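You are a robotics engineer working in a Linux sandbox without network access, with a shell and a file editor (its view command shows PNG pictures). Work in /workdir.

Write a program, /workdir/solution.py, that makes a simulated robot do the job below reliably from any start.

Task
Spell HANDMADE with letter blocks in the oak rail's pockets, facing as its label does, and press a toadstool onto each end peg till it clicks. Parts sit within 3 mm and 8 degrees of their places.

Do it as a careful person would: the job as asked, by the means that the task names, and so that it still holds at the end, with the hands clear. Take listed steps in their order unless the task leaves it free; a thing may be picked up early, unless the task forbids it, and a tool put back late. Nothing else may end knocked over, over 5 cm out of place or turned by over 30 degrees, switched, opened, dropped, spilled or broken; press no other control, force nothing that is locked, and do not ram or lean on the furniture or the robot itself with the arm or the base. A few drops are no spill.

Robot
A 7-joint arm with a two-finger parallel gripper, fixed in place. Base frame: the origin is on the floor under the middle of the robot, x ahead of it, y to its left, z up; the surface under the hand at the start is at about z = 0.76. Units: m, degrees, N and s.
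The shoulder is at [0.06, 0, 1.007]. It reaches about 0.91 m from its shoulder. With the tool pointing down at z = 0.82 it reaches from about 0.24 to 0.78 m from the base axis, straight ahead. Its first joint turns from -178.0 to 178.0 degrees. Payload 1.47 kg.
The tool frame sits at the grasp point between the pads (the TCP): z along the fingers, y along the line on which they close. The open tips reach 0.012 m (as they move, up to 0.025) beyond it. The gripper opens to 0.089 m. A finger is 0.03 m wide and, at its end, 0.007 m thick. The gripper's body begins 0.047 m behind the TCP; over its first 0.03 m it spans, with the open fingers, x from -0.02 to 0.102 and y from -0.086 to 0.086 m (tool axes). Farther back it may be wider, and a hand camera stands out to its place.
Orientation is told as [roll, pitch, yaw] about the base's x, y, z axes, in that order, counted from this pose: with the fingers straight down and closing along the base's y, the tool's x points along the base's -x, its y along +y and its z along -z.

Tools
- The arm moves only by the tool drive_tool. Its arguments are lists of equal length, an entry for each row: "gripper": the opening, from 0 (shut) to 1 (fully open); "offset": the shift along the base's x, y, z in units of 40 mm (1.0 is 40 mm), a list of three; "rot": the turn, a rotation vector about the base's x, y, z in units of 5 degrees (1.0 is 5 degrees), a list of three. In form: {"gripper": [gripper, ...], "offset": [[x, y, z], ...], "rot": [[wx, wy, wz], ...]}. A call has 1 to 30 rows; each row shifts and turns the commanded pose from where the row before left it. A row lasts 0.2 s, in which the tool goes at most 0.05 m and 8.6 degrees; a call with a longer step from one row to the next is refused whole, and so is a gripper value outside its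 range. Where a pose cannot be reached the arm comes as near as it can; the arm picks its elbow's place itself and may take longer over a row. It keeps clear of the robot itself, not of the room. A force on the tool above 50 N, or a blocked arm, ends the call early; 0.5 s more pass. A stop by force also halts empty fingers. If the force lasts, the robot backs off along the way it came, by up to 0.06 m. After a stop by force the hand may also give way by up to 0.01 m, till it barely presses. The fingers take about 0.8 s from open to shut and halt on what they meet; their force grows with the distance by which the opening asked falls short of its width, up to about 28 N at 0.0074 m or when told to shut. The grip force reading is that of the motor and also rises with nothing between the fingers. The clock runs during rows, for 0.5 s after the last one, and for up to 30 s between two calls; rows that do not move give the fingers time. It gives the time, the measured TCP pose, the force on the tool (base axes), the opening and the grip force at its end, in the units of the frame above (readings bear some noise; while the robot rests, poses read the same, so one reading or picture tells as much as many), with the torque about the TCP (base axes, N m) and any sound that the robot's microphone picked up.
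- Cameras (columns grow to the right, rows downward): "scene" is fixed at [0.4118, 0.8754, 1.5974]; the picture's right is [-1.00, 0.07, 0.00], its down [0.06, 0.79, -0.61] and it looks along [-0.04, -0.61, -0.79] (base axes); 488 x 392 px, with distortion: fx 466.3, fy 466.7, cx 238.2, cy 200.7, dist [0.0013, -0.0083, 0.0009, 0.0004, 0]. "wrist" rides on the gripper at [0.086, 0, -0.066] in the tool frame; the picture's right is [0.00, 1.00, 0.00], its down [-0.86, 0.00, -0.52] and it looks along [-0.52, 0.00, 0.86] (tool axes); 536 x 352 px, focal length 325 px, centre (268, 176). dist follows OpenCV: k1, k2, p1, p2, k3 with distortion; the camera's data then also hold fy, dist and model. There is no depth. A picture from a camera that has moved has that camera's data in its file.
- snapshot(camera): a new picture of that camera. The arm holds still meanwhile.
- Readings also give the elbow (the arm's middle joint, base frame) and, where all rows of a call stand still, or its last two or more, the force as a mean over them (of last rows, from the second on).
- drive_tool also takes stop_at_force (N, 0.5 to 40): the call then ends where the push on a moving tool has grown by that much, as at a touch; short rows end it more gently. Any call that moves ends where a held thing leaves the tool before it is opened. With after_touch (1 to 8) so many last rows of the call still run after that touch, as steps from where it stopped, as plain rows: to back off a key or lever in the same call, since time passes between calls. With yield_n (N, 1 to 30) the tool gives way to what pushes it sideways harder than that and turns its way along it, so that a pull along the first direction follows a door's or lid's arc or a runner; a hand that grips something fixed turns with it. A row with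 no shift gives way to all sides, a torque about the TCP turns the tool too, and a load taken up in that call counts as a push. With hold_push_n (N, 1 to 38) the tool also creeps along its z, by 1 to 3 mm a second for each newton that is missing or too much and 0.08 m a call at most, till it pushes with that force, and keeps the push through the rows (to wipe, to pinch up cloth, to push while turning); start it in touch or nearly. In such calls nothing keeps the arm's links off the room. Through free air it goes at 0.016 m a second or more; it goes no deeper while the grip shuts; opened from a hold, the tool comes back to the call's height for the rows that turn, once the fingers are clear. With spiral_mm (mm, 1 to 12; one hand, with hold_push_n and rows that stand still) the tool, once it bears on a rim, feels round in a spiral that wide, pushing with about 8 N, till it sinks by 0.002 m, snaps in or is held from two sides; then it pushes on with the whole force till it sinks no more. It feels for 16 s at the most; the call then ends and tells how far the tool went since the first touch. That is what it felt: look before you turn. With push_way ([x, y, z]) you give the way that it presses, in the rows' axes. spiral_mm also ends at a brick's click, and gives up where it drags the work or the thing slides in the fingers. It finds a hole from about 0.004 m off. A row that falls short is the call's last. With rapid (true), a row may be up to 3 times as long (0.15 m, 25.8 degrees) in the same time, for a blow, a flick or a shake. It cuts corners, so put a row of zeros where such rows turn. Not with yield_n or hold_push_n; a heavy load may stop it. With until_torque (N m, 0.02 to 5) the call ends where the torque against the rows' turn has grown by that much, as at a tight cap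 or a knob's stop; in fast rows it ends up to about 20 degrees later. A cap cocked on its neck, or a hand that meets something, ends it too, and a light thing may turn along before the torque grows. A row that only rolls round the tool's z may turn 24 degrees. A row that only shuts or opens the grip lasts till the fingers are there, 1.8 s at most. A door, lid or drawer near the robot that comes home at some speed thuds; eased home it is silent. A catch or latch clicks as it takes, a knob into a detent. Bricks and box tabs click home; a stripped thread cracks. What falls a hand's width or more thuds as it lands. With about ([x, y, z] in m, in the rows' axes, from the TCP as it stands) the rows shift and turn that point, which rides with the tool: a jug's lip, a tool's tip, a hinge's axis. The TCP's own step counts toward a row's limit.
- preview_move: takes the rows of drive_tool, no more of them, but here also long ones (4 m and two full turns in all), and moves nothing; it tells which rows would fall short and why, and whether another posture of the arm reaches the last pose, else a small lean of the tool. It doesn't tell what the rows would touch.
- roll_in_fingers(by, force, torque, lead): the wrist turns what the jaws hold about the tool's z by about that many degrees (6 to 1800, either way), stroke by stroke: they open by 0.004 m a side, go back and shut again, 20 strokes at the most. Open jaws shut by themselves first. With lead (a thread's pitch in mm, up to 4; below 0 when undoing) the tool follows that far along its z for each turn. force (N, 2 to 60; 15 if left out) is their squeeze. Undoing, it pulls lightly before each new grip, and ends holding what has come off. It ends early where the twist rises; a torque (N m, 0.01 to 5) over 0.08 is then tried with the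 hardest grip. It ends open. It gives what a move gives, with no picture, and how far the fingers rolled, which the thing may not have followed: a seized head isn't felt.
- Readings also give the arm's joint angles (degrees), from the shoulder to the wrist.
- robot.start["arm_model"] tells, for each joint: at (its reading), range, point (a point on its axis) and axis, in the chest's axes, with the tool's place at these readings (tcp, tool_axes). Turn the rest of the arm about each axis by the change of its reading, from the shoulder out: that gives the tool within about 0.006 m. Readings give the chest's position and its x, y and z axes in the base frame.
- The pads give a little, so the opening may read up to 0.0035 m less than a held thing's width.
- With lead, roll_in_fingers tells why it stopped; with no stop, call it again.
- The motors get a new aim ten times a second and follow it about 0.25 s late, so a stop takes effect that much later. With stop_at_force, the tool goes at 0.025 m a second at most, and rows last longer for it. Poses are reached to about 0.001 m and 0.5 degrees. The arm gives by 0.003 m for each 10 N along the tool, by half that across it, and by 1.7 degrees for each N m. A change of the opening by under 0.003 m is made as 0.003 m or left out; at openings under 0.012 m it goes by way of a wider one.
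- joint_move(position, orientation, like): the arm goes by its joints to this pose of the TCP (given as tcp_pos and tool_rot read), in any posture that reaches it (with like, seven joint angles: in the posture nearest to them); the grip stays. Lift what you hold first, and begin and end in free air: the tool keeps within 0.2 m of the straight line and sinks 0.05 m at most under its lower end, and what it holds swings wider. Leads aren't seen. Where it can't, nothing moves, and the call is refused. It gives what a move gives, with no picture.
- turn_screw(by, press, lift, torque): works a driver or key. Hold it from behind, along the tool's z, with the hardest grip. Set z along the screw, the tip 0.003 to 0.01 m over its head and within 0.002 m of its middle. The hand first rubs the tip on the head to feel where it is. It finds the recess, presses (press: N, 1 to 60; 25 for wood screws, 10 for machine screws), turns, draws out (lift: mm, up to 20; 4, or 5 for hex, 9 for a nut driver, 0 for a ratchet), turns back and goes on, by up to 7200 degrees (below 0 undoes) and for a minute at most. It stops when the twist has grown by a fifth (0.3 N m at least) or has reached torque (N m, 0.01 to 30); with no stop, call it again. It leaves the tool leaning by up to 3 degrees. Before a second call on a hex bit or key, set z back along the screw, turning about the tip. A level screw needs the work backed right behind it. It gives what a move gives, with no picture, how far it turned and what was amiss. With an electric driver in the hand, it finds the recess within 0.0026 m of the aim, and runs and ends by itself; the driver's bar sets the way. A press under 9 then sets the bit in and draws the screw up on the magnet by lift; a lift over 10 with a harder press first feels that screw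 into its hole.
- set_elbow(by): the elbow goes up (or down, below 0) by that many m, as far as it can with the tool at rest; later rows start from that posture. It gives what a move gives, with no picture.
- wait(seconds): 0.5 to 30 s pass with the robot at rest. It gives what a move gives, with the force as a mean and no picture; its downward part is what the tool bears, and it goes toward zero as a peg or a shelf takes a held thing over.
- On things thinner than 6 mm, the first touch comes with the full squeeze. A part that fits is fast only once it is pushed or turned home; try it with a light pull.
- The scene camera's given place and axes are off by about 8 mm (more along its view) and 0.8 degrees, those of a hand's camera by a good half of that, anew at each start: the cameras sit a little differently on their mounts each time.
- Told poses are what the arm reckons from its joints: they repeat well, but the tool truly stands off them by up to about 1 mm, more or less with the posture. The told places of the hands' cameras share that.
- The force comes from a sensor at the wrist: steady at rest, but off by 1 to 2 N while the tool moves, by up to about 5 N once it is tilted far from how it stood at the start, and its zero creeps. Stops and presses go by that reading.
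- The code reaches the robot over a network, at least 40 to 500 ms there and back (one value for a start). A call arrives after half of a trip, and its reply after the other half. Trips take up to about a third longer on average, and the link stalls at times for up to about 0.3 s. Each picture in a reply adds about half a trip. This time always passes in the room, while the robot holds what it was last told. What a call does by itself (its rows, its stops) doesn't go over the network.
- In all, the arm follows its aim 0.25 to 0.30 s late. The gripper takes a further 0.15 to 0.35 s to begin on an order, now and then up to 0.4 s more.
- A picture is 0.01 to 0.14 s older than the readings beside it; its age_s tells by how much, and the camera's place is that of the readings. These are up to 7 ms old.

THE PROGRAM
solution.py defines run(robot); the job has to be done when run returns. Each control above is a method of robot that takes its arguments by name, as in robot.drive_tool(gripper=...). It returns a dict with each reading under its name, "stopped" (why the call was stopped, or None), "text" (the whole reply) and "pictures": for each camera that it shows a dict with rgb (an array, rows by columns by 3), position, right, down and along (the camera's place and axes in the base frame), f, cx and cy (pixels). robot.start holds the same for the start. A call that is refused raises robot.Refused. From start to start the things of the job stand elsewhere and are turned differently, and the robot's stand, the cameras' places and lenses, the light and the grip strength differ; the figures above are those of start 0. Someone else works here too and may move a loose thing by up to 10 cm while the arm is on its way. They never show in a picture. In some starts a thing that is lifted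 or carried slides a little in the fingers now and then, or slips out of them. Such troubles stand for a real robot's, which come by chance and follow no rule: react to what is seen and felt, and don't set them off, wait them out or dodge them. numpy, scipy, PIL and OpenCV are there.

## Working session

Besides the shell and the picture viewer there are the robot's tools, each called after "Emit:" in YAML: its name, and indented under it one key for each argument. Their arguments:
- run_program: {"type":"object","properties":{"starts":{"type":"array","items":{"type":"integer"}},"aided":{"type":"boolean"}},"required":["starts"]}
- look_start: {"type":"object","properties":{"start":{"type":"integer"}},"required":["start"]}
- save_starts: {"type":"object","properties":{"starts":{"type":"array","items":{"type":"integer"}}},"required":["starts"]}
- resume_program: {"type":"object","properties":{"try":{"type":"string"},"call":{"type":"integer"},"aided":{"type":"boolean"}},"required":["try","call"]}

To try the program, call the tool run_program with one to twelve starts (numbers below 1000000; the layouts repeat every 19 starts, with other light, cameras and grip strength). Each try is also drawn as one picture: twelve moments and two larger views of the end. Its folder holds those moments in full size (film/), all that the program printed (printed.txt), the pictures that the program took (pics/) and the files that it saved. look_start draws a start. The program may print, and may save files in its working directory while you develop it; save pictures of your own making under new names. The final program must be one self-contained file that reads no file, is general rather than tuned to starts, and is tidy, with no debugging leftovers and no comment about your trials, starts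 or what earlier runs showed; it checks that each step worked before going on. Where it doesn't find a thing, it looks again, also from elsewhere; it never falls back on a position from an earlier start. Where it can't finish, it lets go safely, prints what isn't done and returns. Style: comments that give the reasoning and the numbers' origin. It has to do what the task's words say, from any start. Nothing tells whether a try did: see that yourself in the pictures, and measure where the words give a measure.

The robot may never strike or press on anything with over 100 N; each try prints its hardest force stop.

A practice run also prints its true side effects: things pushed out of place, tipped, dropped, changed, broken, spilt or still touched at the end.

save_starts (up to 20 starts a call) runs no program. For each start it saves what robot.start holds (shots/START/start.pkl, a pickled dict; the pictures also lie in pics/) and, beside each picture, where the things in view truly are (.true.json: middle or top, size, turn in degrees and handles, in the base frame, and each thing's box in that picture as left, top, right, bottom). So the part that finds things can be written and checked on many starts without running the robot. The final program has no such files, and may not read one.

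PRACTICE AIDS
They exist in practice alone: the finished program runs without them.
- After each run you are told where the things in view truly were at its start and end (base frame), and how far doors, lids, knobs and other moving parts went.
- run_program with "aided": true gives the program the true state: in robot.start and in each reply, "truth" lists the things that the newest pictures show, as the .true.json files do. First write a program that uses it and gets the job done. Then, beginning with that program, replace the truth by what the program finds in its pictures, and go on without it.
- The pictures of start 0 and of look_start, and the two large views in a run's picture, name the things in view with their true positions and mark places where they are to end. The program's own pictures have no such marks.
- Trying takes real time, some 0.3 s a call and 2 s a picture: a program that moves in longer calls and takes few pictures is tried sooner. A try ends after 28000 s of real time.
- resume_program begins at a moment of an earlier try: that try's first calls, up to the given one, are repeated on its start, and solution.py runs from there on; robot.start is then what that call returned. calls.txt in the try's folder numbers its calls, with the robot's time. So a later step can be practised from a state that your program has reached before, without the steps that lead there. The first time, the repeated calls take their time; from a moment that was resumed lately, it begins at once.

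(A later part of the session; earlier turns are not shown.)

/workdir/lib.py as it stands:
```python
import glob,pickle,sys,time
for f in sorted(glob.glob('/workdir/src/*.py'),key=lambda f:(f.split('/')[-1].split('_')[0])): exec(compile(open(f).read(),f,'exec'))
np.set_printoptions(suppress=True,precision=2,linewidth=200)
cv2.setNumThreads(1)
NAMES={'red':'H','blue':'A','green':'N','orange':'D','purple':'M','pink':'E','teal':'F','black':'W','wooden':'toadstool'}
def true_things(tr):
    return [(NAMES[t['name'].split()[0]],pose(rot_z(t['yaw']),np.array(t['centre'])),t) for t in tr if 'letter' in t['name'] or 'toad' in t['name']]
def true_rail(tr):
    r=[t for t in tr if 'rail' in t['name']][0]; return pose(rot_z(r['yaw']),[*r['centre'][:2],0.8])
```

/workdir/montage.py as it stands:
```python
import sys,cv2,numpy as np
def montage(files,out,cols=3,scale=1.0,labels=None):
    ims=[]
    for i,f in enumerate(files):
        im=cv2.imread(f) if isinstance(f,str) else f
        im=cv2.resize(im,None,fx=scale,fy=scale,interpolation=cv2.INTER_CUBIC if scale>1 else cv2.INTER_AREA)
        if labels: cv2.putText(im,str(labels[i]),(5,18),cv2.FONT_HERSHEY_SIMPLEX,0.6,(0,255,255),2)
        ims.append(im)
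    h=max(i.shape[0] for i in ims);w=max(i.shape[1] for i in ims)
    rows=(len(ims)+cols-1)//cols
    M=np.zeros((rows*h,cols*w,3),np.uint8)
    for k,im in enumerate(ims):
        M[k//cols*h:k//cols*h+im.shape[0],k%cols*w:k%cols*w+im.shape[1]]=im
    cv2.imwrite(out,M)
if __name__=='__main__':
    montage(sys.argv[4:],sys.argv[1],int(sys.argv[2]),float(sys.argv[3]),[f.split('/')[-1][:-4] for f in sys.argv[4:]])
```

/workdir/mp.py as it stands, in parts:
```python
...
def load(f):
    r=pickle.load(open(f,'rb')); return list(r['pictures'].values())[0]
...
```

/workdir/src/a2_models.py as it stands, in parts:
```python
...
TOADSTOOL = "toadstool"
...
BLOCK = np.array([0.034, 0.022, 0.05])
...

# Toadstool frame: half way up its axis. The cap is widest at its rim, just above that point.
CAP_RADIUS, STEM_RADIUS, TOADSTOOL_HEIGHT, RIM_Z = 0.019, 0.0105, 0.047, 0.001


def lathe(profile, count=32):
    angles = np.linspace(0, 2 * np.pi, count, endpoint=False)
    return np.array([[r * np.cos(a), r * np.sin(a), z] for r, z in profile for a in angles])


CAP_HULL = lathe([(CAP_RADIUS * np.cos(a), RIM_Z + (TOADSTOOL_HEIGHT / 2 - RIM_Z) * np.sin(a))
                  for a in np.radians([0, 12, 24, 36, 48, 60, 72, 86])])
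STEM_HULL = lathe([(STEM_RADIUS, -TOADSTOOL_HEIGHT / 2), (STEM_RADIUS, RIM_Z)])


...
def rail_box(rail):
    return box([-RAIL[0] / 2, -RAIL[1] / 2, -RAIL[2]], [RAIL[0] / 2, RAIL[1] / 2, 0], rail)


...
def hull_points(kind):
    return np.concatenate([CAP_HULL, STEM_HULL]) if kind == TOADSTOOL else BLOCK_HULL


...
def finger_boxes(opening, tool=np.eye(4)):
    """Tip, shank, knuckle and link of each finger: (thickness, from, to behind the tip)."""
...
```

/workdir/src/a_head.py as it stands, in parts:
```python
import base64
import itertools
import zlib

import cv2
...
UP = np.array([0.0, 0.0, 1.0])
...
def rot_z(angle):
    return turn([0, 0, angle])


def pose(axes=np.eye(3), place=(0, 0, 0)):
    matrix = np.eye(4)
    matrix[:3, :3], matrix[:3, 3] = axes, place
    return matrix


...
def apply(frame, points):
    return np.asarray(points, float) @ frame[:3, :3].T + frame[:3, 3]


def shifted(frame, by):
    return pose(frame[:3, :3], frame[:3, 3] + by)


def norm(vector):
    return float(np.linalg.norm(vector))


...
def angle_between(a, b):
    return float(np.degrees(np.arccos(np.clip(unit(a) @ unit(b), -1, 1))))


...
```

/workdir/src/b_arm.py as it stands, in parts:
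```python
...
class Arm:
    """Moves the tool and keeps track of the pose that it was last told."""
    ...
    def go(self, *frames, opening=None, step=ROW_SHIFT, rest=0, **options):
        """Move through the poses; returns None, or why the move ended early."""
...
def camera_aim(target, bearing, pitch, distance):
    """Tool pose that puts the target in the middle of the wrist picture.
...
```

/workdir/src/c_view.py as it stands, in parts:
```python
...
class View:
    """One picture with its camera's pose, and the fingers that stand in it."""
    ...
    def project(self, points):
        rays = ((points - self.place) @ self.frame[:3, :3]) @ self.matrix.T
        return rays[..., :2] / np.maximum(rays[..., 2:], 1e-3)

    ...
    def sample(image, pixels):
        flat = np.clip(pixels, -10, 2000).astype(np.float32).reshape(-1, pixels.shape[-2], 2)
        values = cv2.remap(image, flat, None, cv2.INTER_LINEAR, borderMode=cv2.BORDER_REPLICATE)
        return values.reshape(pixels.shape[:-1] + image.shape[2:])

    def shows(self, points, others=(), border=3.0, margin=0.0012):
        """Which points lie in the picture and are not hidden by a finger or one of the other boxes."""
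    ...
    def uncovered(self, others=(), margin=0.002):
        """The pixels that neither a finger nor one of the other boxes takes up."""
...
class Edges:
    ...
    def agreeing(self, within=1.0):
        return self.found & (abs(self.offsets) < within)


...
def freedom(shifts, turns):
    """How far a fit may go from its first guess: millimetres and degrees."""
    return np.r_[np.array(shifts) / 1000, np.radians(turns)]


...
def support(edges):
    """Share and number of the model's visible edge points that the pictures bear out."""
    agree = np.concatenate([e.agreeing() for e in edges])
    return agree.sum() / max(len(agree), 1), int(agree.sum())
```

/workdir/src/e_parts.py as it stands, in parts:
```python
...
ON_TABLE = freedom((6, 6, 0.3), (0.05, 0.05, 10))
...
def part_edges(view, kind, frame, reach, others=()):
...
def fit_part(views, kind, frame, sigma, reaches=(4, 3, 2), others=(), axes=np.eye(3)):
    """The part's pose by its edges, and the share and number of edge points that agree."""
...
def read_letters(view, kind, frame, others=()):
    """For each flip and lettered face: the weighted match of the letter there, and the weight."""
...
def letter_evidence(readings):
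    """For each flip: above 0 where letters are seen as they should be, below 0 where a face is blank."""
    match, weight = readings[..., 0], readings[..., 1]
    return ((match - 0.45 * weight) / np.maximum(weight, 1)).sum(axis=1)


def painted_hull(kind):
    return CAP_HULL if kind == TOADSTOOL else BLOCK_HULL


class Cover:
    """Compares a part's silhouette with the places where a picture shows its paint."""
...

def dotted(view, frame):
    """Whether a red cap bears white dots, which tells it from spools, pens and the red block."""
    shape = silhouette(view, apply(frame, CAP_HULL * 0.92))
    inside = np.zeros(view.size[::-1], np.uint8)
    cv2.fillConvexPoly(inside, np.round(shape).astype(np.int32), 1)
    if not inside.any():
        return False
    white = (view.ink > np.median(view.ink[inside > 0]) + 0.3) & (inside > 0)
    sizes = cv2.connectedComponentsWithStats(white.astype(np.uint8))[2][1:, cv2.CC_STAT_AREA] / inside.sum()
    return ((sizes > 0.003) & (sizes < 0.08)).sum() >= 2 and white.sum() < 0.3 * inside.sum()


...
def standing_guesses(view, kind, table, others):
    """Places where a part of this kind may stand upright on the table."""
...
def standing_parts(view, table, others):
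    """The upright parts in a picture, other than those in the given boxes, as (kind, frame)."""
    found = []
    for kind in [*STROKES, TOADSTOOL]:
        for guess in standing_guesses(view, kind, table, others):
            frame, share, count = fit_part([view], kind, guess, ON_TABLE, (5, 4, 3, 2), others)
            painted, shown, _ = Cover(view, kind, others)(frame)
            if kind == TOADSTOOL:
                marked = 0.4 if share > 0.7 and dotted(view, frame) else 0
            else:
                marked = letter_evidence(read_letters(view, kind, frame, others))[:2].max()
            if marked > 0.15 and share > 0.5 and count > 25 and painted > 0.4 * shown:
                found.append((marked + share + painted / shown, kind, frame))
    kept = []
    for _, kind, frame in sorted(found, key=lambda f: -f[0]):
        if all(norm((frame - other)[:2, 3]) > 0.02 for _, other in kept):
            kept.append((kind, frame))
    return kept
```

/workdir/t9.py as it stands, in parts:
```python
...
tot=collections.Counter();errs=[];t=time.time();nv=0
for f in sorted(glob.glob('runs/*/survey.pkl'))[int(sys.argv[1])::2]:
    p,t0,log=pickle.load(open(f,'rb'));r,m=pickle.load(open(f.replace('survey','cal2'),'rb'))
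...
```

View /workdir/v/a.png

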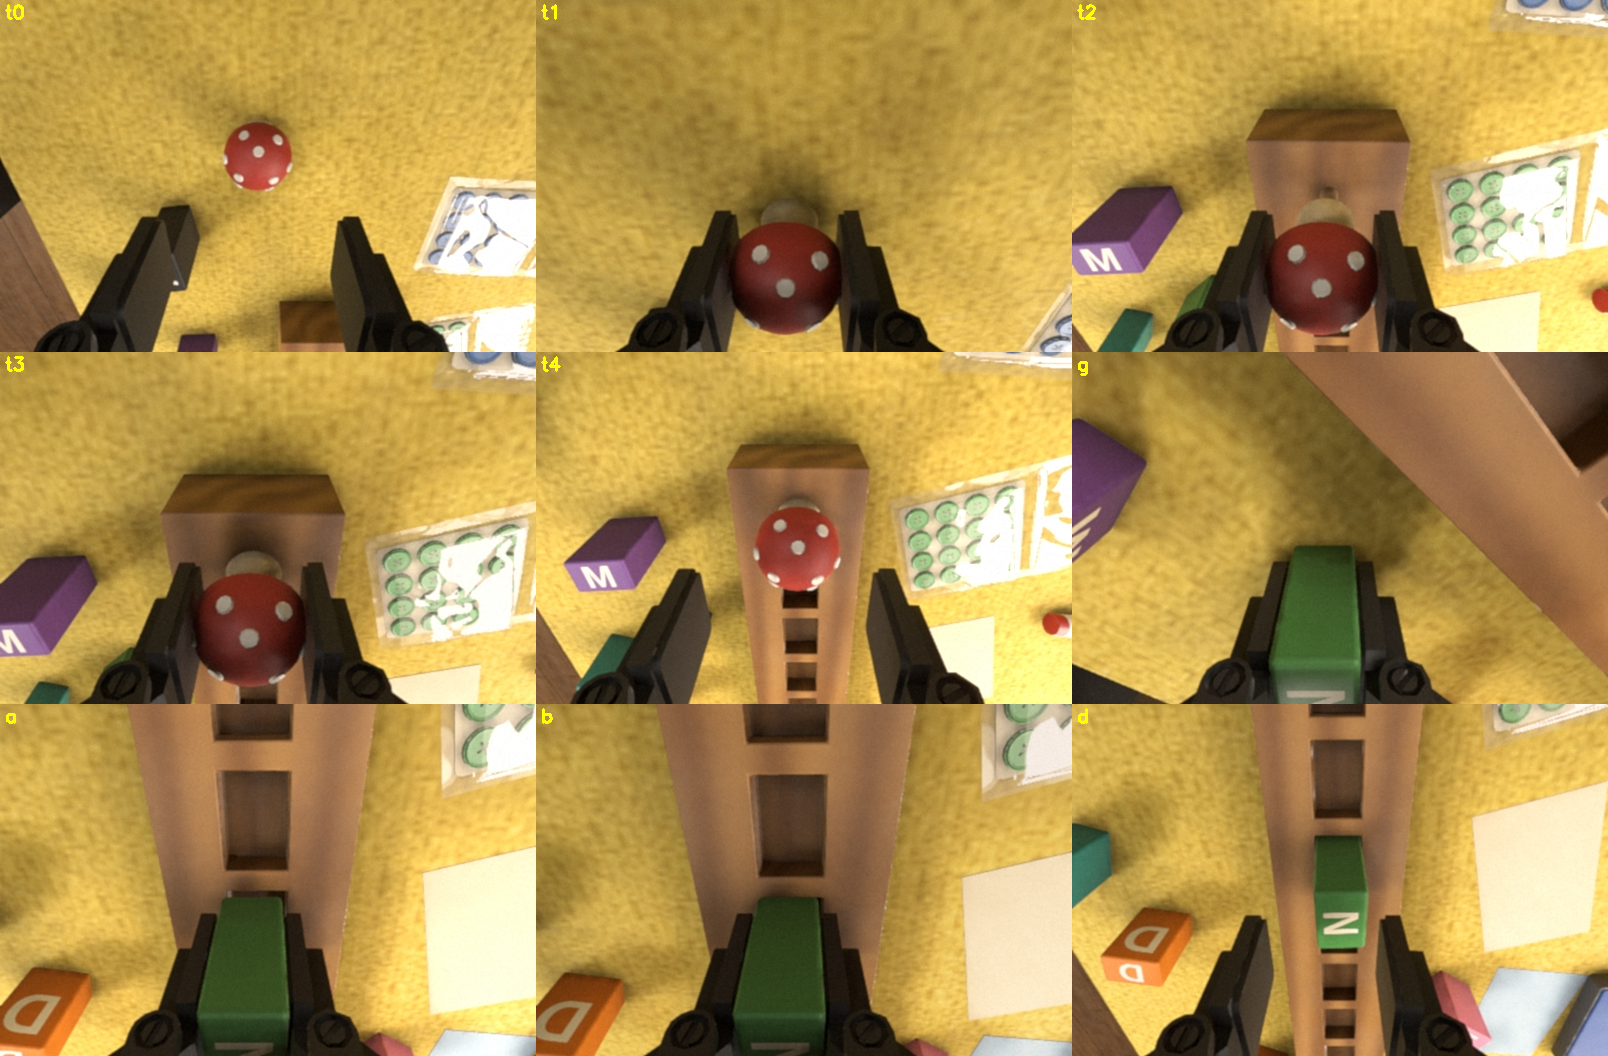

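```bash
cd /workdir && cat > t10.py <<'EOF'
from lib import *
from montage import montage
ims=[]
for f in sorted(glob.glob('runs/*/survey.pkl')):
    p,t0,log=pickle.load(open(f,'rb'));r,m=pickle.load(open(f.replace('survey','cal2'),'rb'))
    for l in log:
        v=View(l[1],m,finger_boxes(.089,l[3]))
        for k,T,_ in true_things(l[2]):
            if k!=TOADSTOOL: continue
            d=norm(T[:3,3]-v.place)
            if d<0.27 and v.shows(apply(T,hull_points(k)),[rail_box(r)]).mean()>.97:
                F,share,n=fit_part([v],k,T,ON_TABLE,(5,4,3,2),[rail_box(r)])
                c=v.project(F[:3,3]);s=int(0.035*v.focal/d);z=300/(2*s)
                M=np.array([[z,0,150-z*c[0]],[0,z,150-z*c[1]]])
                im=cv2.warpAffine(l[1]['rgb'][:,:,::-1].copy(),M,(300,300),flags=cv2.INTER_CUBIC)
                for e in part_edges(v,k,F,2):
                    for q,a in zip(v.project(e.points),e.agreeing()): cv2.circle(im,tuple(np.round(M@[*q,1]).astype(int).tolist()),1,(0,255,0) if a else (255,0,0),-1)
                ims.append((angle_between(v.place-T[:3,3],UP),im,'%.0f %.2f %d'%(angle_between(v.place-T[:3,3],UP),share,dotted(v,F))))
ims.sort(key=lambda i:i[0]);print(len(ims))
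ims=[ims[int(i)] for i in np.linspace(0,len(ims)-1,15)]
montage([i[1] for i in ims],'v/a.png',5,1.0,[i[2] for i in ims])
EOF
python3 t10.py
```

```text
5
```

View /workdir/v/a.png

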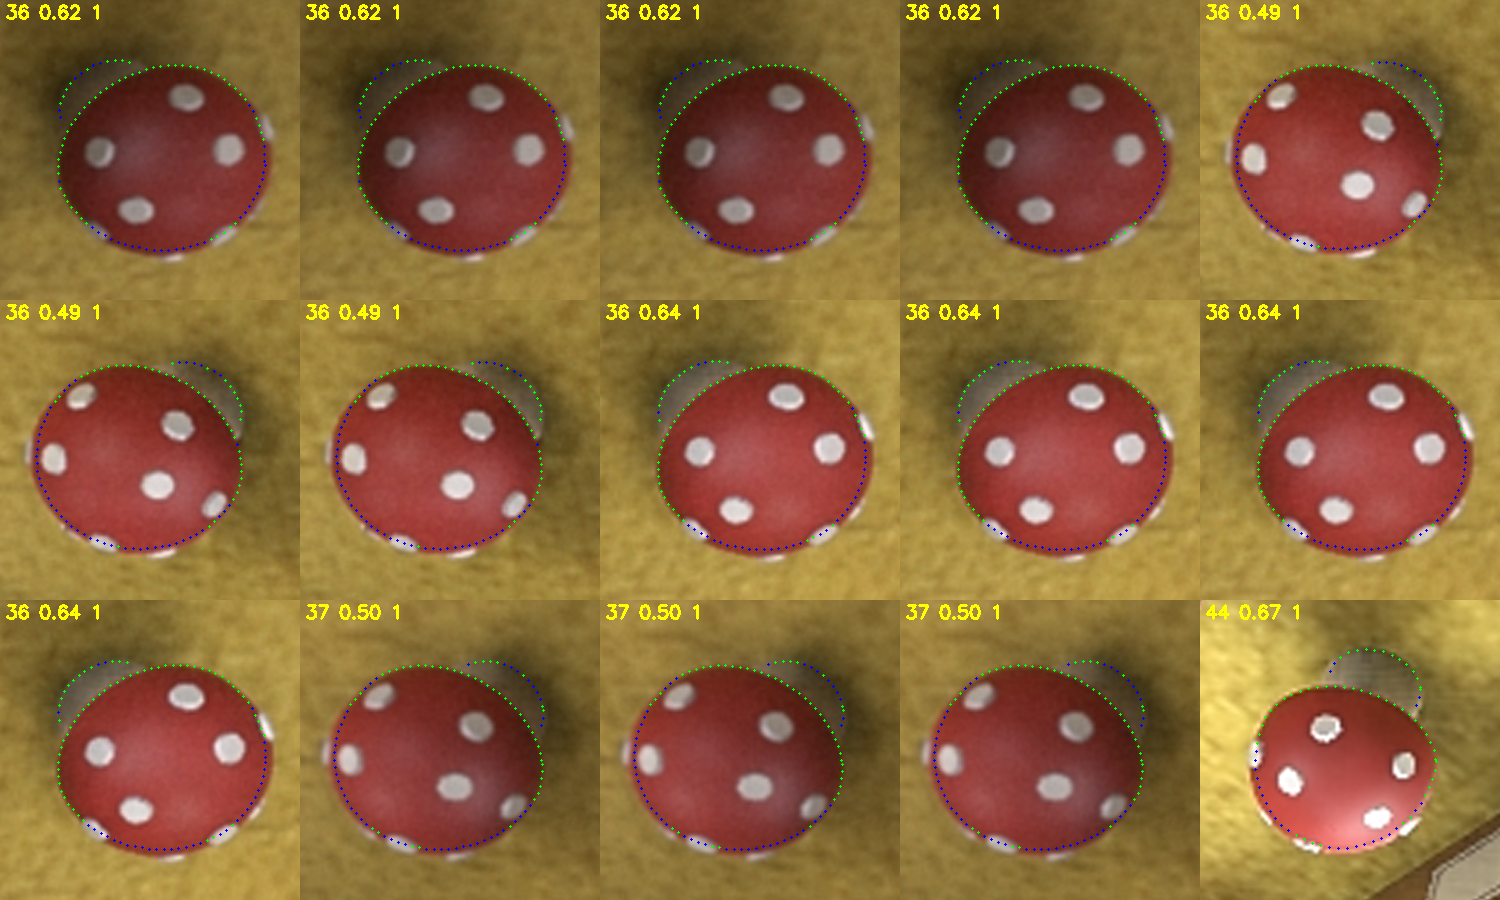

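```bash
cd /workdir && cat > exp3.py <<'EOF'
import pickle
def run(robot):
    arm=Arm(robot); log=[]
    F=pose(rot_z(-46.69),[0.55018,0.36812,0.76])
    def snap(tag):
        r=robot.snapshot(camera='wrist'); log.append((tag,r['pictures']['wrist'],r['truth'],arm.tool))
    tp=np.array([0.2485,0.615,0.785])
    for b,p,d in ((60,8,0.14),(60,25,0.13),(60,45,0.13),(75,60,0.14),(75,72,0.17)):
        T=camera_aim(tp,b-60,p,d) if p<50 else camera_aim(tp,b-45,p,d)
        s=arm.go(shifted(T,UP*0.05),T,rest=1,stop_at_force=None) if 0 else arm.go(shifted(T,UP*0.05),T,rest=1); snap('t%d'%p); print(p,s)
        arm.go(shifted(T,UP*0.06))
    peg=apply(F,[-0.203,0,0.045])
    for b,p,d in ((-46.7,10,0.13),(-46.7,45,0.11),(-46.7,72,0.12)):
        T=camera_aim(peg,b,p,d)
        s=arm.go(shifted(T,UP*0.05),T,rest=1); snap('p%d'%p); print(p,s)
        arm.go(shifted(T,UP*0.05))
    print(arm.stretch,arm.hand_length,arm.hand_offset,arm.shoulder,robot.start['arm_model']['range'])
    print(robot.preview_move(gripper=[1],offset=[[10,10,0]],rot=[[0,0,0]]))
    pickle.dump(log,open('log.pkl','wb'))
EOF
cat src/a_head.py src/b_arm.py exp3.py > solution.py
```

```text
(no output)
```

Emit:
run_program:
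  starts: [0]
  aided: true

```text
start 0: the program ran to its end; ended at 28 s after 25 calls; force stops 0; side effects: none; picture: runs/007_start0/film.png
truly, at the start (base frame, m): oak sign rail middle [0.551, 0.368, 0.785], turned -47.0 degrees; red letter block middle [0.736, 0.315, 0.785], turned -21.0 degrees; blue letter block middle [0.255, 0.438, 0.785], turned -85.0 degrees; green letter block middle [0.425, 0.37, 0.785], turned 87.0 degrees; orange letter block middle [0.62, 0.19, 0.785], turned 12.0 degrees; purple letter block middle [0.353, 0.416, 0.785], turned 47.0 degrees; blue letter block middle [0.644, 0.134, 0.785], turned -9.0 degrees; orange letter block middle [0.466, 0.276, 0.785], turned -148.0 degrees; pink letter block middle [0.67, 0.372, 0.785], turned 8.0 degrees; wooden toadstool middle [0.248, 0.615, 0.783], turned -46.0 degrees; wooden toadstool middle [0.767, 0.122, 0.783], turned 44.0 degrees; black letter block middle [0.254, 0.523, 0.785], turned -39.0 degrees; teal letter block middle [0.403, 0.297, 0.785], turned -65.0 degrees; bag of carded blue buttons middle [0.445, 0.693, 0.765], turned -50.0 degrees; bag of carded green buttons middle [0.535, 0.585, 0.765], turned -31.0 degrees
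truly, at the end (base frame, m): oak sign rail middle [0.551, 0.368, 0.785], turned -47.0 degrees; red letter block middle [0.736, 0.315, 0.785], turned -21.0 degrees; green letter block middle [0.425, 0.37, 0.785], turned 87.0 degrees; orange letter block middle [0.62, 0.19, 0.785], turned 12.0 degrees; purple letter block middle [0.353, 0.416, 0.785], turned 47.0 degrees; blue letter block middle [0.644, 0.134, 0.785], turned -9.0 degrees; orange letter block middle [0.466, 0.276, 0.785], turned -148.0 degrees; pink letter block middle [0.67, 0.372, 0.785], turned 8.0 degrees; wooden toadstool middle [0.248, 0.615, 0.783], turned -46.0 degrees; wooden toadstool middle [0.767, 0.122, 0.783], turned 44.0 degrees; bag of carded green buttons middle [0.535, 0.585, 0.765], turned -31.0 degrees; bag of carded blue buttons middle [0.445, 0.693, 0.765], turned -50.0 degrees; teal letter block middle [0.403, 0.297, 0.785], turned -65.0 degrees; cream gift card middle [0.633, 0.478, 0.76], turned -31.0 degrees; marker pen middle [0.689, 0.605, 0.769], turned 35.0 degrees; blue gift card middle [0.749, 0.389, 0.76], turned -54.0 degrees
 1: the arm is stretched; short by 0.528 m and 0.0 degrees; no clear posture reaches the last pose from here)', 'truth': [{'name': 'oak sign rail', 'centre': [0.551, 0.368, 0.785], 'size': [0.46, 0.07, 0.051], 'yaw': -47.0, 'tilt': 0, 'foot_top_z': [0.76, 0.811]}, {'name': 'red letter block', 'centre': [0.736, 0.315, 0.785], 'size': [0.034, 0.022, 0.05], 'yaw': -21.0, 'tilt': 0, 'foot_top_z': [0.76, 0.81]}, {'name': 'blue letter block', 'centre': [0.255, 0.438, 0.785], 'size': [0.034, 0.022, 0.05], 'yaw': -85.0, 'tilt': 0, 'foot_top_z': [0.76, 0.81]}, {'name': 'green letter block', 'centre': [0.425, 0.37, 0.785], 'size': [0.034, 0.022, 0.05], 'yaw':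 87.0, 'tilt': 0, 'foot_top_z': [0.76, 0.81]}, {'name': 'orange letter block', 'centre': [0.62, 0.19, 0.785], 'size': [0.034, 0.022, 0.05], 'yaw': 12.0, 'tilt': 0, 'foot_top_z': [0.76, 0.81]}, {'name': 'purple letter block', 'centre': [0.353, 0.416, 0.785], 'size': [0.034, 0.022, 0.05], 'yaw': 47.0, 'tilt': 0, 'foot_top_z': [0.76, 0.81]}, {'name': 'blue letter block', 'centre': [0.644, 0.134, 0.785], 'size': [0.034, 0.022, 0.05], 'yaw': -9.0, 'tilt': 0, 'foot_top_z': [0.76, 0.81]}, {'name': 'orange letter block', 'centre': [0.466, 0.276, 0.785], 'size': [0.034, 0.022, 0.05], 'yaw': -148.0, 'tilt': 0, 'foot_top_z': [0.76, 0.81]}, {'name': 'pink letter block', 'centre': [0.67, 0.372, 0.785], 'size': [0.034, 0.022, 0.05], 'yaw': 8.0, 'tilt': 0, 'foot_top_z': [0.76, 0.81]}, {'name': 'wooden toadstool', 'centre': [0.248, 0.615, 0.783], 'size': [0.038, 0.038, 0.047], 'yaw': -46.0, 'tilt': 0, 'foot_top_z': [0.76, 0.807]}, {'name': 'wooden toadstool', 'centre': [0.767, 0.122, 0.783], 'size': [0.038, 0.038, 0.047], 'yaw': 44.0, 'tilt': 0, 'foot_top_z': [0.76, 0.807]}, {'name': 'bag of carded green buttons', 'centre': [0.535, 0.585, 0.765], 'size': [0.09, 0.14, 0.01], 'yaw': -31.0, 'tilt': 0, 'foot_top_z': [0.76, 0.77]}, {'name': 'black letter block', 'centre': [0.254, 0.523, 0.785], 'size': [0.034, 0.022, 0.05], 'yaw': -39.0, 'tilt': 0, 'foot_top_z': [0.76, 0.81]}, {'name': 'bag of carded blue buttons', 'centre': [0.445, 0.693, 0.765], 'size': [0.09, 0.14, 0.01], 'yaw': -50.0, 'tilt': 0, 'foot_top_z': [0.76, 0.77]}, {'name': 'teal letter block', 'centre': [0.403, 0.297, 0.785], 'size': [0.034, 0.022, 0.05], 'yaw': -65.0, 'tilt': 0, 'foot_top_z': [0.76, 0.81]}, {'name': 'cream gift card', 'centre': [0.633, 0.478, 0.76], 'size': [0.115, 0.076, 0.001], 'yaw': -31.0, 'tilt': 0, 'foot_top_z':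 [0.76, 0.761]}], 'pictures': {}}
```

```bash
cd /workdir && cut -c1-600 runs/007_start0/printed.txt | head -20 && python3 -c "
import pickle
from montage import montage
log=pickle.load(open('runs/007_start0/log.pkl','rb'))
montage([l[1]['rgb'][76:276,168:368,::-1].copy() for l in log],'v/a.png',4,2.0,[l[0] for l in log])
"
```

```text
8 None
25 None
45 None
60 None
72 None
10 None
45 None
72 None
0.6488178552654773 0.24680406000000002 0.07603692954083362 [0.06   0.     1.0071] [[-175.0, 175.0], [-116.0, 118.0], [-175.0, 175.0], [-3.0, 181.0], [-175.0, 175.0], [-95.0, 178.0], [-175.0, 175.0]]
{'stopped': None, 'text': 'would fall short: row 1 (row 1: the arm is stretched; short by 0.528 m and 0.0 degrees; no clear posture reaches the last pose from here)', 'would fall short': 'row 1 (row 1: the arm is stretched; short by 0.528 m and 0.0 degrees; no clear posture reaches the last pose from here)', 'truth': [{'name': 'oak sign rail', 'centre': [0.551, 0.368, 0.785], 'size': [0.46, 0.07, 0.051], 'yaw': -47.0, 'tilt': 0, 'foot_top_z': [0.76, 0.811]}, {'name': 'red letter block', 'centre': [0.736, 0.315, 0.785], 'size': [0.034, 0.022, 0.05], 'yaw': -21.0, 'tilt': 0, 'foot_top_z': [0.76,
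```

View /workdir/v/a.png

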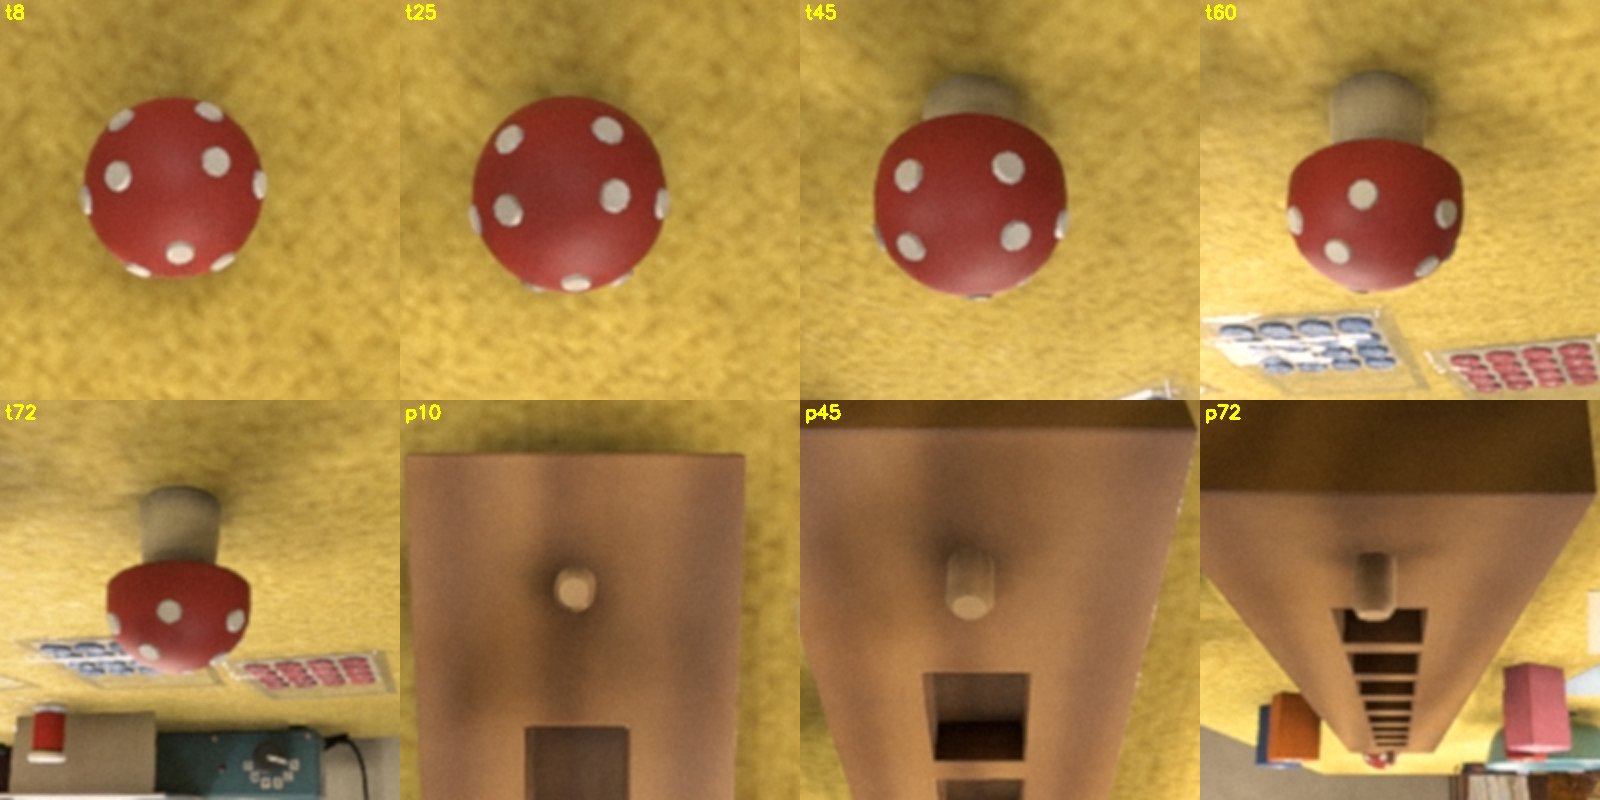

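```bash
cd /workdir && cat > t11.py <<'EOF'
from lib import *
import lib
from scipy.optimize import minimize
from montage import montage
log=pickle.load(open('runs/007_start0/log.pkl','rb'));r,m=pickle.load(open('runs/004_start0/cal2.pkl','rb'))
views=[View(l[1],m,finger_boxes(.089,l[3])) for l in log[:5]]
T=pose(place=[0.2485,0.615,0.7835])
def build(p):
    R,z0,z1,top,rf,rt,ch=np.array(p)/1000
    lib.CAP_HULL=lathe([(R,z0)]+[(R*np.cos(a),z1+(top-z1)*np.sin(a)) for a in np.radians([0,12,24,36,48,60,72,86])])
    lib.STEM_HULL=lathe([(rf-ch,-0.0235),(rf,-0.0235+ch+1e-4),(rt,z0)])
def run(p,show=False):
    build(p);c=0;n=0;ims=[]
    for v,l in zip(views,log):
        F,_,_=fit_part([v],TOADSTOOL,T,freedom((3,3,.7),(.05,.05,.05)),(8,5,4,3,3))
        E=part_edges(v,TOADSTOOL,F,4)
        for e in E:
            c+=np.where(e.found,np.minimum(e.offsets**2,1.5),1.5).sum();n+=len(e.points)
        if show:
            print(l[0],(F[:3,3]-T[:3,3])*1000,support(E))
            cc=v.project(F[:3,3]);z=3.2
            M=np.array([[z,0,250-z*cc[0]],[0,z,250-z*cc[1]]])
            im=cv2.warpAffine(l[1]['rgb'][:,:,::-1].copy(),M,(500,500),flags=cv2.INTER_CUBIC)
            for e in E:
                for q,a in zip(v.project(e.points),e.agreeing()): cv2.circle(im,tuple(np.round(M@[*q,1]).astype(int).tolist()),1,(0,255,0) if a else (255,0,0),-1)
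            ims.append(im)
    if show: montage(ims[2:],'v/a.png',3,1.0)
    return c/n
p=np.array([19,0.5,6,23.5,10.8,9.5,0.7])
res=minimize(run,p,method='Nelder-Mead',options=dict(initial_simplex=np.vstack([p,p+np.diag([.3,.7,1.5,.7,.5,.7,.5])]),maxfev=300))
print(res.x,res.fun,run(res.x,True))
EOF
python3 t11.py
```

```text
t8 [-1.76 -0.23  1.27] (np.float64(0.7105263157894737), 81)
t25 [-2.1  -0.16  1.77] (np.float64(0.8145161290322581), 101)
t45 [-1.95 -0.21  1.24] (np.float64(0.7218543046357616), 109)
t60 [-2.77 -0.85  1.79] (np.float64(0.7516778523489933), 112)
t72 [-1.85 -0.29  0.75] (np.float64(0.696), 87)
[18.83  1.05  6.   22.92 11.34  9.61  0.77] 0.47520761862480243 0.47520761862480243
```

View /workdir/v/a.png

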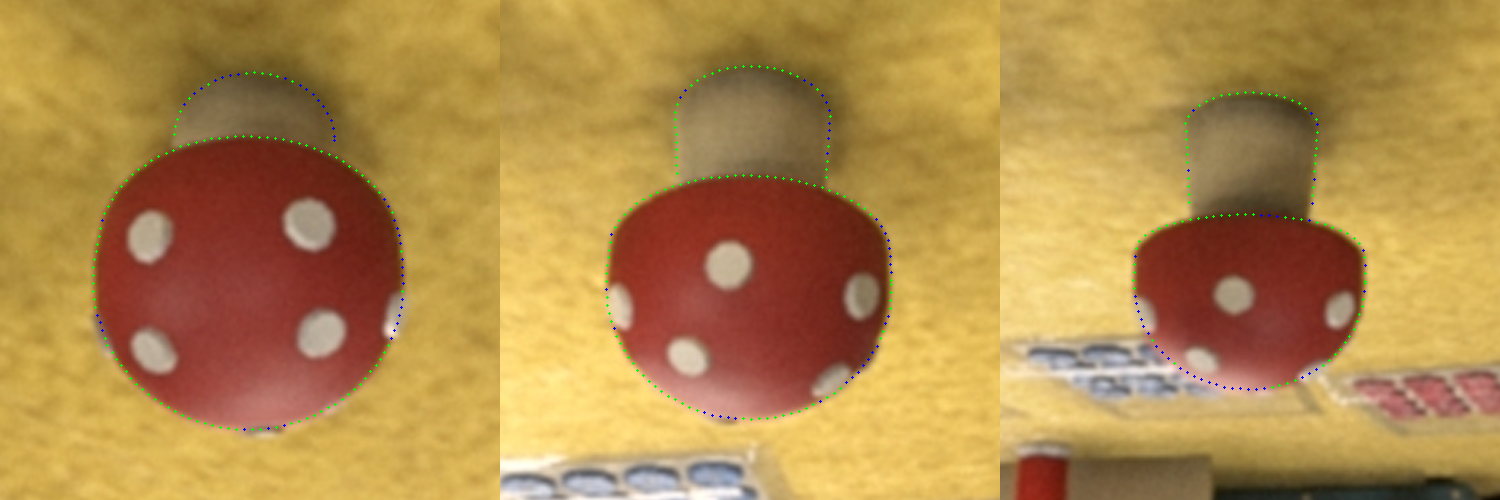

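```bash
cd /workdir && python3 - <<'EOF'
import re
def sub(f,a,b):
    s=open(f).read(); assert a in s,(f,a); open(f,'w').write(s.replace(a,b))
sub('src/a_head.py','import base64\nimport itertools\nimport zlib\n','import itertools\n')
sub('src/a2_models.py','''# Toadstool frame: half way up its axis. The cap is widest at its rim, just above that point.
CAP_RADIUS, STEM_RADIUS, TOADSTOOL_HEIGHT, RIM_Z = 0.019, 0.0105, 0.047, 0.001
''','''# Toadstool frame: half way up its axis. The cap is a short drum, from its rim up to its dome.
CAP_RADIUS, FOOT_RADIUS, NECK_RADIUS, TOADSTOOL_HEIGHT = 0.019, 0.0113, 0.0096, 0.047
RIM_Z, DOME_Z, TOP_Z = 0.001, 0.0062, 0.0232
''')
sub('src/a2_models.py','''CAP_HULL = lathe([(CAP_RADIUS * np.cos(a), RIM_Z + (TOADSTOOL_HEIGHT / 2 - RIM_Z) * np.sin(a))
                  for a in np.radians([0, 12, 24, 36, 48, 60, 72, 86])])
STEM_HULL = lathe([(STEM_RADIUS, -TOADSTOOL_HEIGHT / 2), (STEM_RADIUS, RIM_Z)])
''','''CAP_PROFILE = [(CAP_RADIUS, RIM_Z)] + [(CAP_RADIUS * np.cos(a), DOME_Z + (TOP_Z - DOME_Z) * np.sin(a))
                                       for a in np.radians([0, 12, 24, 36, 48, 60, 72, 86])]
CAP_HULL = lathe(CAP_PROFILE)
STEM_HULL = lathe([(FOOT_RADIUS - 0.0008, -TOADSTOOL_HEIGHT / 2), (FOOT_RADIUS, 0.0008 - TOADSTOOL_HEIGHT / 2),
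                   (NECK_RADIUS, RIM_Z)])


def block_skin():
    """Points spread over the painted surface, and for each its outward normal times its area."""
    cells = (np.arange(6) + 0.5) / 6 - 0.5
    spots = list(itertools.product(range(3), (-1, 1), cells, cells))
    return (np.array([np.roll([side / 2, u, v], axis) * BLOCK for axis, side, u, v in spots]),
            np.array([np.roll([side, 0, 0], axis) * BLOCK.prod() / BLOCK[axis] / 36 for axis, side, _, _ in spots]))


def cap_skin():
    rings = lathe([(NECK_RADIUS, RIM_Z)] + CAP_PROFILE, 20).reshape(-1, 20, 3)
    a, b = rings[:-1], rings[1:]
    c, d = np.roll(a, -1, axis=1), np.roll(b, -1, axis=1)
    return ((a + b + c + d) / 4).reshape(-1, 3), (np.cross(d - a, b - c) / 2).reshape(-1, 3)


BLOCK_SKIN, CAP_SKIN = block_skin(), cap_skin()
''')
s=open('src/e_parts.py').read()
i=s.index('def painted_hull');j=s.index('def dotted')
s=s[:i]+'''def skin_in_view(view, kind, frames):
    """For one pose or many: the points of the painted surface, and how many pixels each takes up."""
    points, normals = CAP_SKIN if kind == TOADSTOOL else BLOCK_SKIN
    axes = np.swapaxes(frames[..., :3, :3], -1, -2)
    points = points @ axes + frames[..., None, :3, 3]
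    sight = view.place - points
    depth = np.maximum(-sight @ view.frame[:3, 2], 0.03)
    return points, np.maximum((normals @ axes * sight).sum(axis=-1), 0) * view.focal ** 2 / depth ** 3


def cover(view, kind, frame, others=()):
    """The share of a part that is in open view, and the share of that which shows its paint."""
    points, areas = skin_in_view(view, kind, frame)
    shown = areas * view.shows(points, others)
    painted = shown * view.sample(view.paint(kind), view.project(points))
    return shown.sum() / areas.sum(), painted.sum() / max(shown.sum(), 1e-9)


def best_covering(views, kind, frames, others=(), count=4):
    """Of many poses, the few whose silhouettes take in the most paint and the least else."""
    frames, score = np.array(frames), 0
    for view in views:
        # Closing the mask makes letters and dots a part of the painted body.
        paint = cv2.morphologyEx(view.paint(kind), cv2.MORPH_CLOSE, np.ones((7, 7)))
        gain = (2 * paint - 1) * view.uncovered(others, margin=0)
        gain[[0, -1]] = gain[:, [0, -1]] = 0
        points, areas = skin_in_view(view, kind, frames)
        score = score + (areas * view.sample(gain, view.project(points))).sum(axis=1)
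    return frames[np.argsort(-score)[:count]]


'''+s[j:]
s=s.replace('''            painted, shown, _ = Cover(view, kind, others)(frame)
''','''            _, painted = cover(view, kind, frame, others)
''').replace('painted > 0.4 * shown','painted > 0.45').replace('share + painted / shown','share + painted').replace("0.4 if share > 0.7 and dotted","0.4 if share > 0.6 and dotted")
open('src/e_parts.py','w').write(s)
EOF
cat > t12.py <<'EOF'
from lib import *
for P,N in (BLOCK_SKIN,CAP_SKIN): print(N.sum(0),(P*N).sum()/3*1e9)
rows=[]
for f in sorted(glob.glob('runs/*/survey.pkl'))[int(sys.argv[1])::2]:
    p,t0,log=pickle.load(open(f,'rb'));r,m=pickle.load(open(f.replace('survey','cal2'),'rb'))
    for l in log:
        v=View(l[1],m,finger_boxes(.089,l[3])); tt=true_things(l[2]); o=[rail_box(r)]
        for kind in [*STROKES, TOADSTOOL]:
            for g in standing_guesses(v,kind,r[2,3]-.04,o):
                F,share,n=fit_part([v],kind,g,ON_TABLE,(5,4,3,2),o)
                sh,pa=cover(v,kind,F,o)
                mk=float(dotted(v,F)) if kind==TOADSTOOL else letter_evidence(read_letters(v,kind,F,o))[:2].max()
                ok=any(k==kind and norm(F[:3,3]-T[:3,3])<.008 for k,T,_ in tt)
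                rows.append((kind,ok,share,n,sh,pa,mk,norm(F[:3,3]-v.place),f[9:-11],l[0]))
pickle.dump(rows,open('v/rows%s.pkl'%sys.argv[1],'wb'))
EOF
(python3 t12.py 0 & python3 t12.py 1 & wait); python3 - <<'EOF'
import pickle,numpy as np
np.set_printoptions(precision=2,suppress=True,linewidth=200)
R=pickle.load(open('/workdir/v/rows0.pkl','rb'))+pickle.load(open('/workdir/v/rows1.pkl','rb'))
for k in list('HANDMEFW')+['toadstool']:
    g=np.array([r[2:8] for r in R if r[0]==k and r[1]]);b=[r for r in R if r[0]==k and not r[1]]
    print(k,len(g),len(b),'share,n,shown,paint,mark p2/p10/p50',np.percentile(g[:,[0,3,4]],[2,10,50],axis=0).T.ravel())
    for r in b:
        if r[2]>.42 and r[5]>.35 and r[6]>.08: print('    bad',np.array(r[2:8]),r[8:])
EOF
```

```text
[-0.  0. -0.] 37400.0
[ 0. -0.  0.] 18356.585546227514
[-0.  0. -0.] 37400.0
[ 0. -0.  0.] 18356.585546227514
H 50 21 share,n,shown,paint,mark p2/p10/p50 [0.72 0.81 0.92 0.55 0.6  0.75 0.   0.   0.5 ]
    bad [ 0.52 31.    1.    0.37  0.09  0.4 ] ('start22', 's2')
A 105 223 share,n,shown,paint,mark p2/p10/p50 [0.63 0.75 0.9  0.55 0.65 0.74 0.   0.   0.5 ]
    bad [ 0.49 36.    1.    0.37  0.13  0.39] ('start43', 's2')
    bad [ 0.53 34.    0.9   0.4   0.1   0.3 ] ('start34', 'c2')
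N 62 5 share,n,shown,paint,mark p2/p10/p50 [0.78 0.86 0.93 0.69 0.77 0.84 0.   0.01 0.5 ]
D 102 10 share,n,shown,paint,mark p2/p10/p50 [0.65 0.76 0.87 0.37 0.5  0.66 0.   0.   0.44]
M 42 6 share,n,shown,paint,mark p2/p10/p50 [0.69 0.76 0.9  0.49 0.56 0.65 0.   0.   0.45]
E 54 36 share,n,shown,paint,mark p2/p10/p50 [0.65 0.75 0.88 0.61 0.68 0.8  0.   0.   0.39]
F 58 73 share,n,shown,paint,mark p2/p10/p50 [0.71 0.78 0.94 0.49 0.53 0.67 0.   0.   0.41]
    bad [ 0.55 43.    1.    0.37  0.13  0.38] ('start34', 's4')
    bad [ 0.49 40.    1.    0.39  0.11  0.36] ('start11', 's1')
W 29 34 share,n,shown,paint,mark p2/p10/p50 [0.86 0.91 0.97 0.48 0.57 0.69 0.   0.19 0.49]
    bad [ 0.94 58.    1.    0.38  0.25  0.35] ('start16', 's2')
    bad [  1.   104.     1.     0.39   0.27   0.25] ('start27', 'label')
    bad [ 0.96 67.    1.    0.43  0.12  0.35] ('start7', 's1')
    bad [ 0.89 64.    0.75  0.54  0.17  0.3 ] ('start7', 'label')
toadstool 93 166 share,n,shown,paint,mark p2/p10/p50 [0.58 0.73 0.84 0.6  0.68 0.79 1.   1.   1.  ]
    bad [ 0.5  27.    0.69  0.49  1.    0.33] ('start0', 'c1')
    bad [ 0.42 31.    1.    0.57  1.    0.39] ('start1', 'label')
    bad [ 0.47 25.    1.    0.62  1.    0.34] ('start27', 's0')
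    bad [ 0.52 23.    1.    0.57  1.    0.46] ('start27', 's1')
    bad [ 0.45 24.    1.    0.46  1.    0.53] ('start27', 's4')
    bad [ 0.49 26.    0.85  0.54  1.    0.31] ('start43', 'c2')
    bad [ 0.54 15.    0.61  0.67  1.    0.6 ] ('start5', 's2')
    bad [ 0.43 25.    0.84  0.55  1.    0.33] ('start34', 'c3')
    bad [ 0.44 30.    0.95  0.44  1.    0.31] ('start22', 'c2')
    bad [ 0.5  24.    1.    0.53  1.    0.35] ('start22', 's3')
    bad [ 0.45 25.    0.74  0.41  1.    0.31] ('start32', 'c1')
    bad [ 0.48 32.    0.75  0.43  1.    0.29] ('start32', 'c2')
    bad [ 0.57 20.    0.46  0.75  1.    0.52] ('start32', 's4')
    bad [ 0.46 30.    0.78  0.35  1.    0.27] ('start48', 'c1')
    bad [ 0.47 27.    0.93  0.52  1.    0.31] ('start48', 'c2')
    bad [ 0.47 15.    0.6   0.47  1.    0.35] ('start48', 's5')
```

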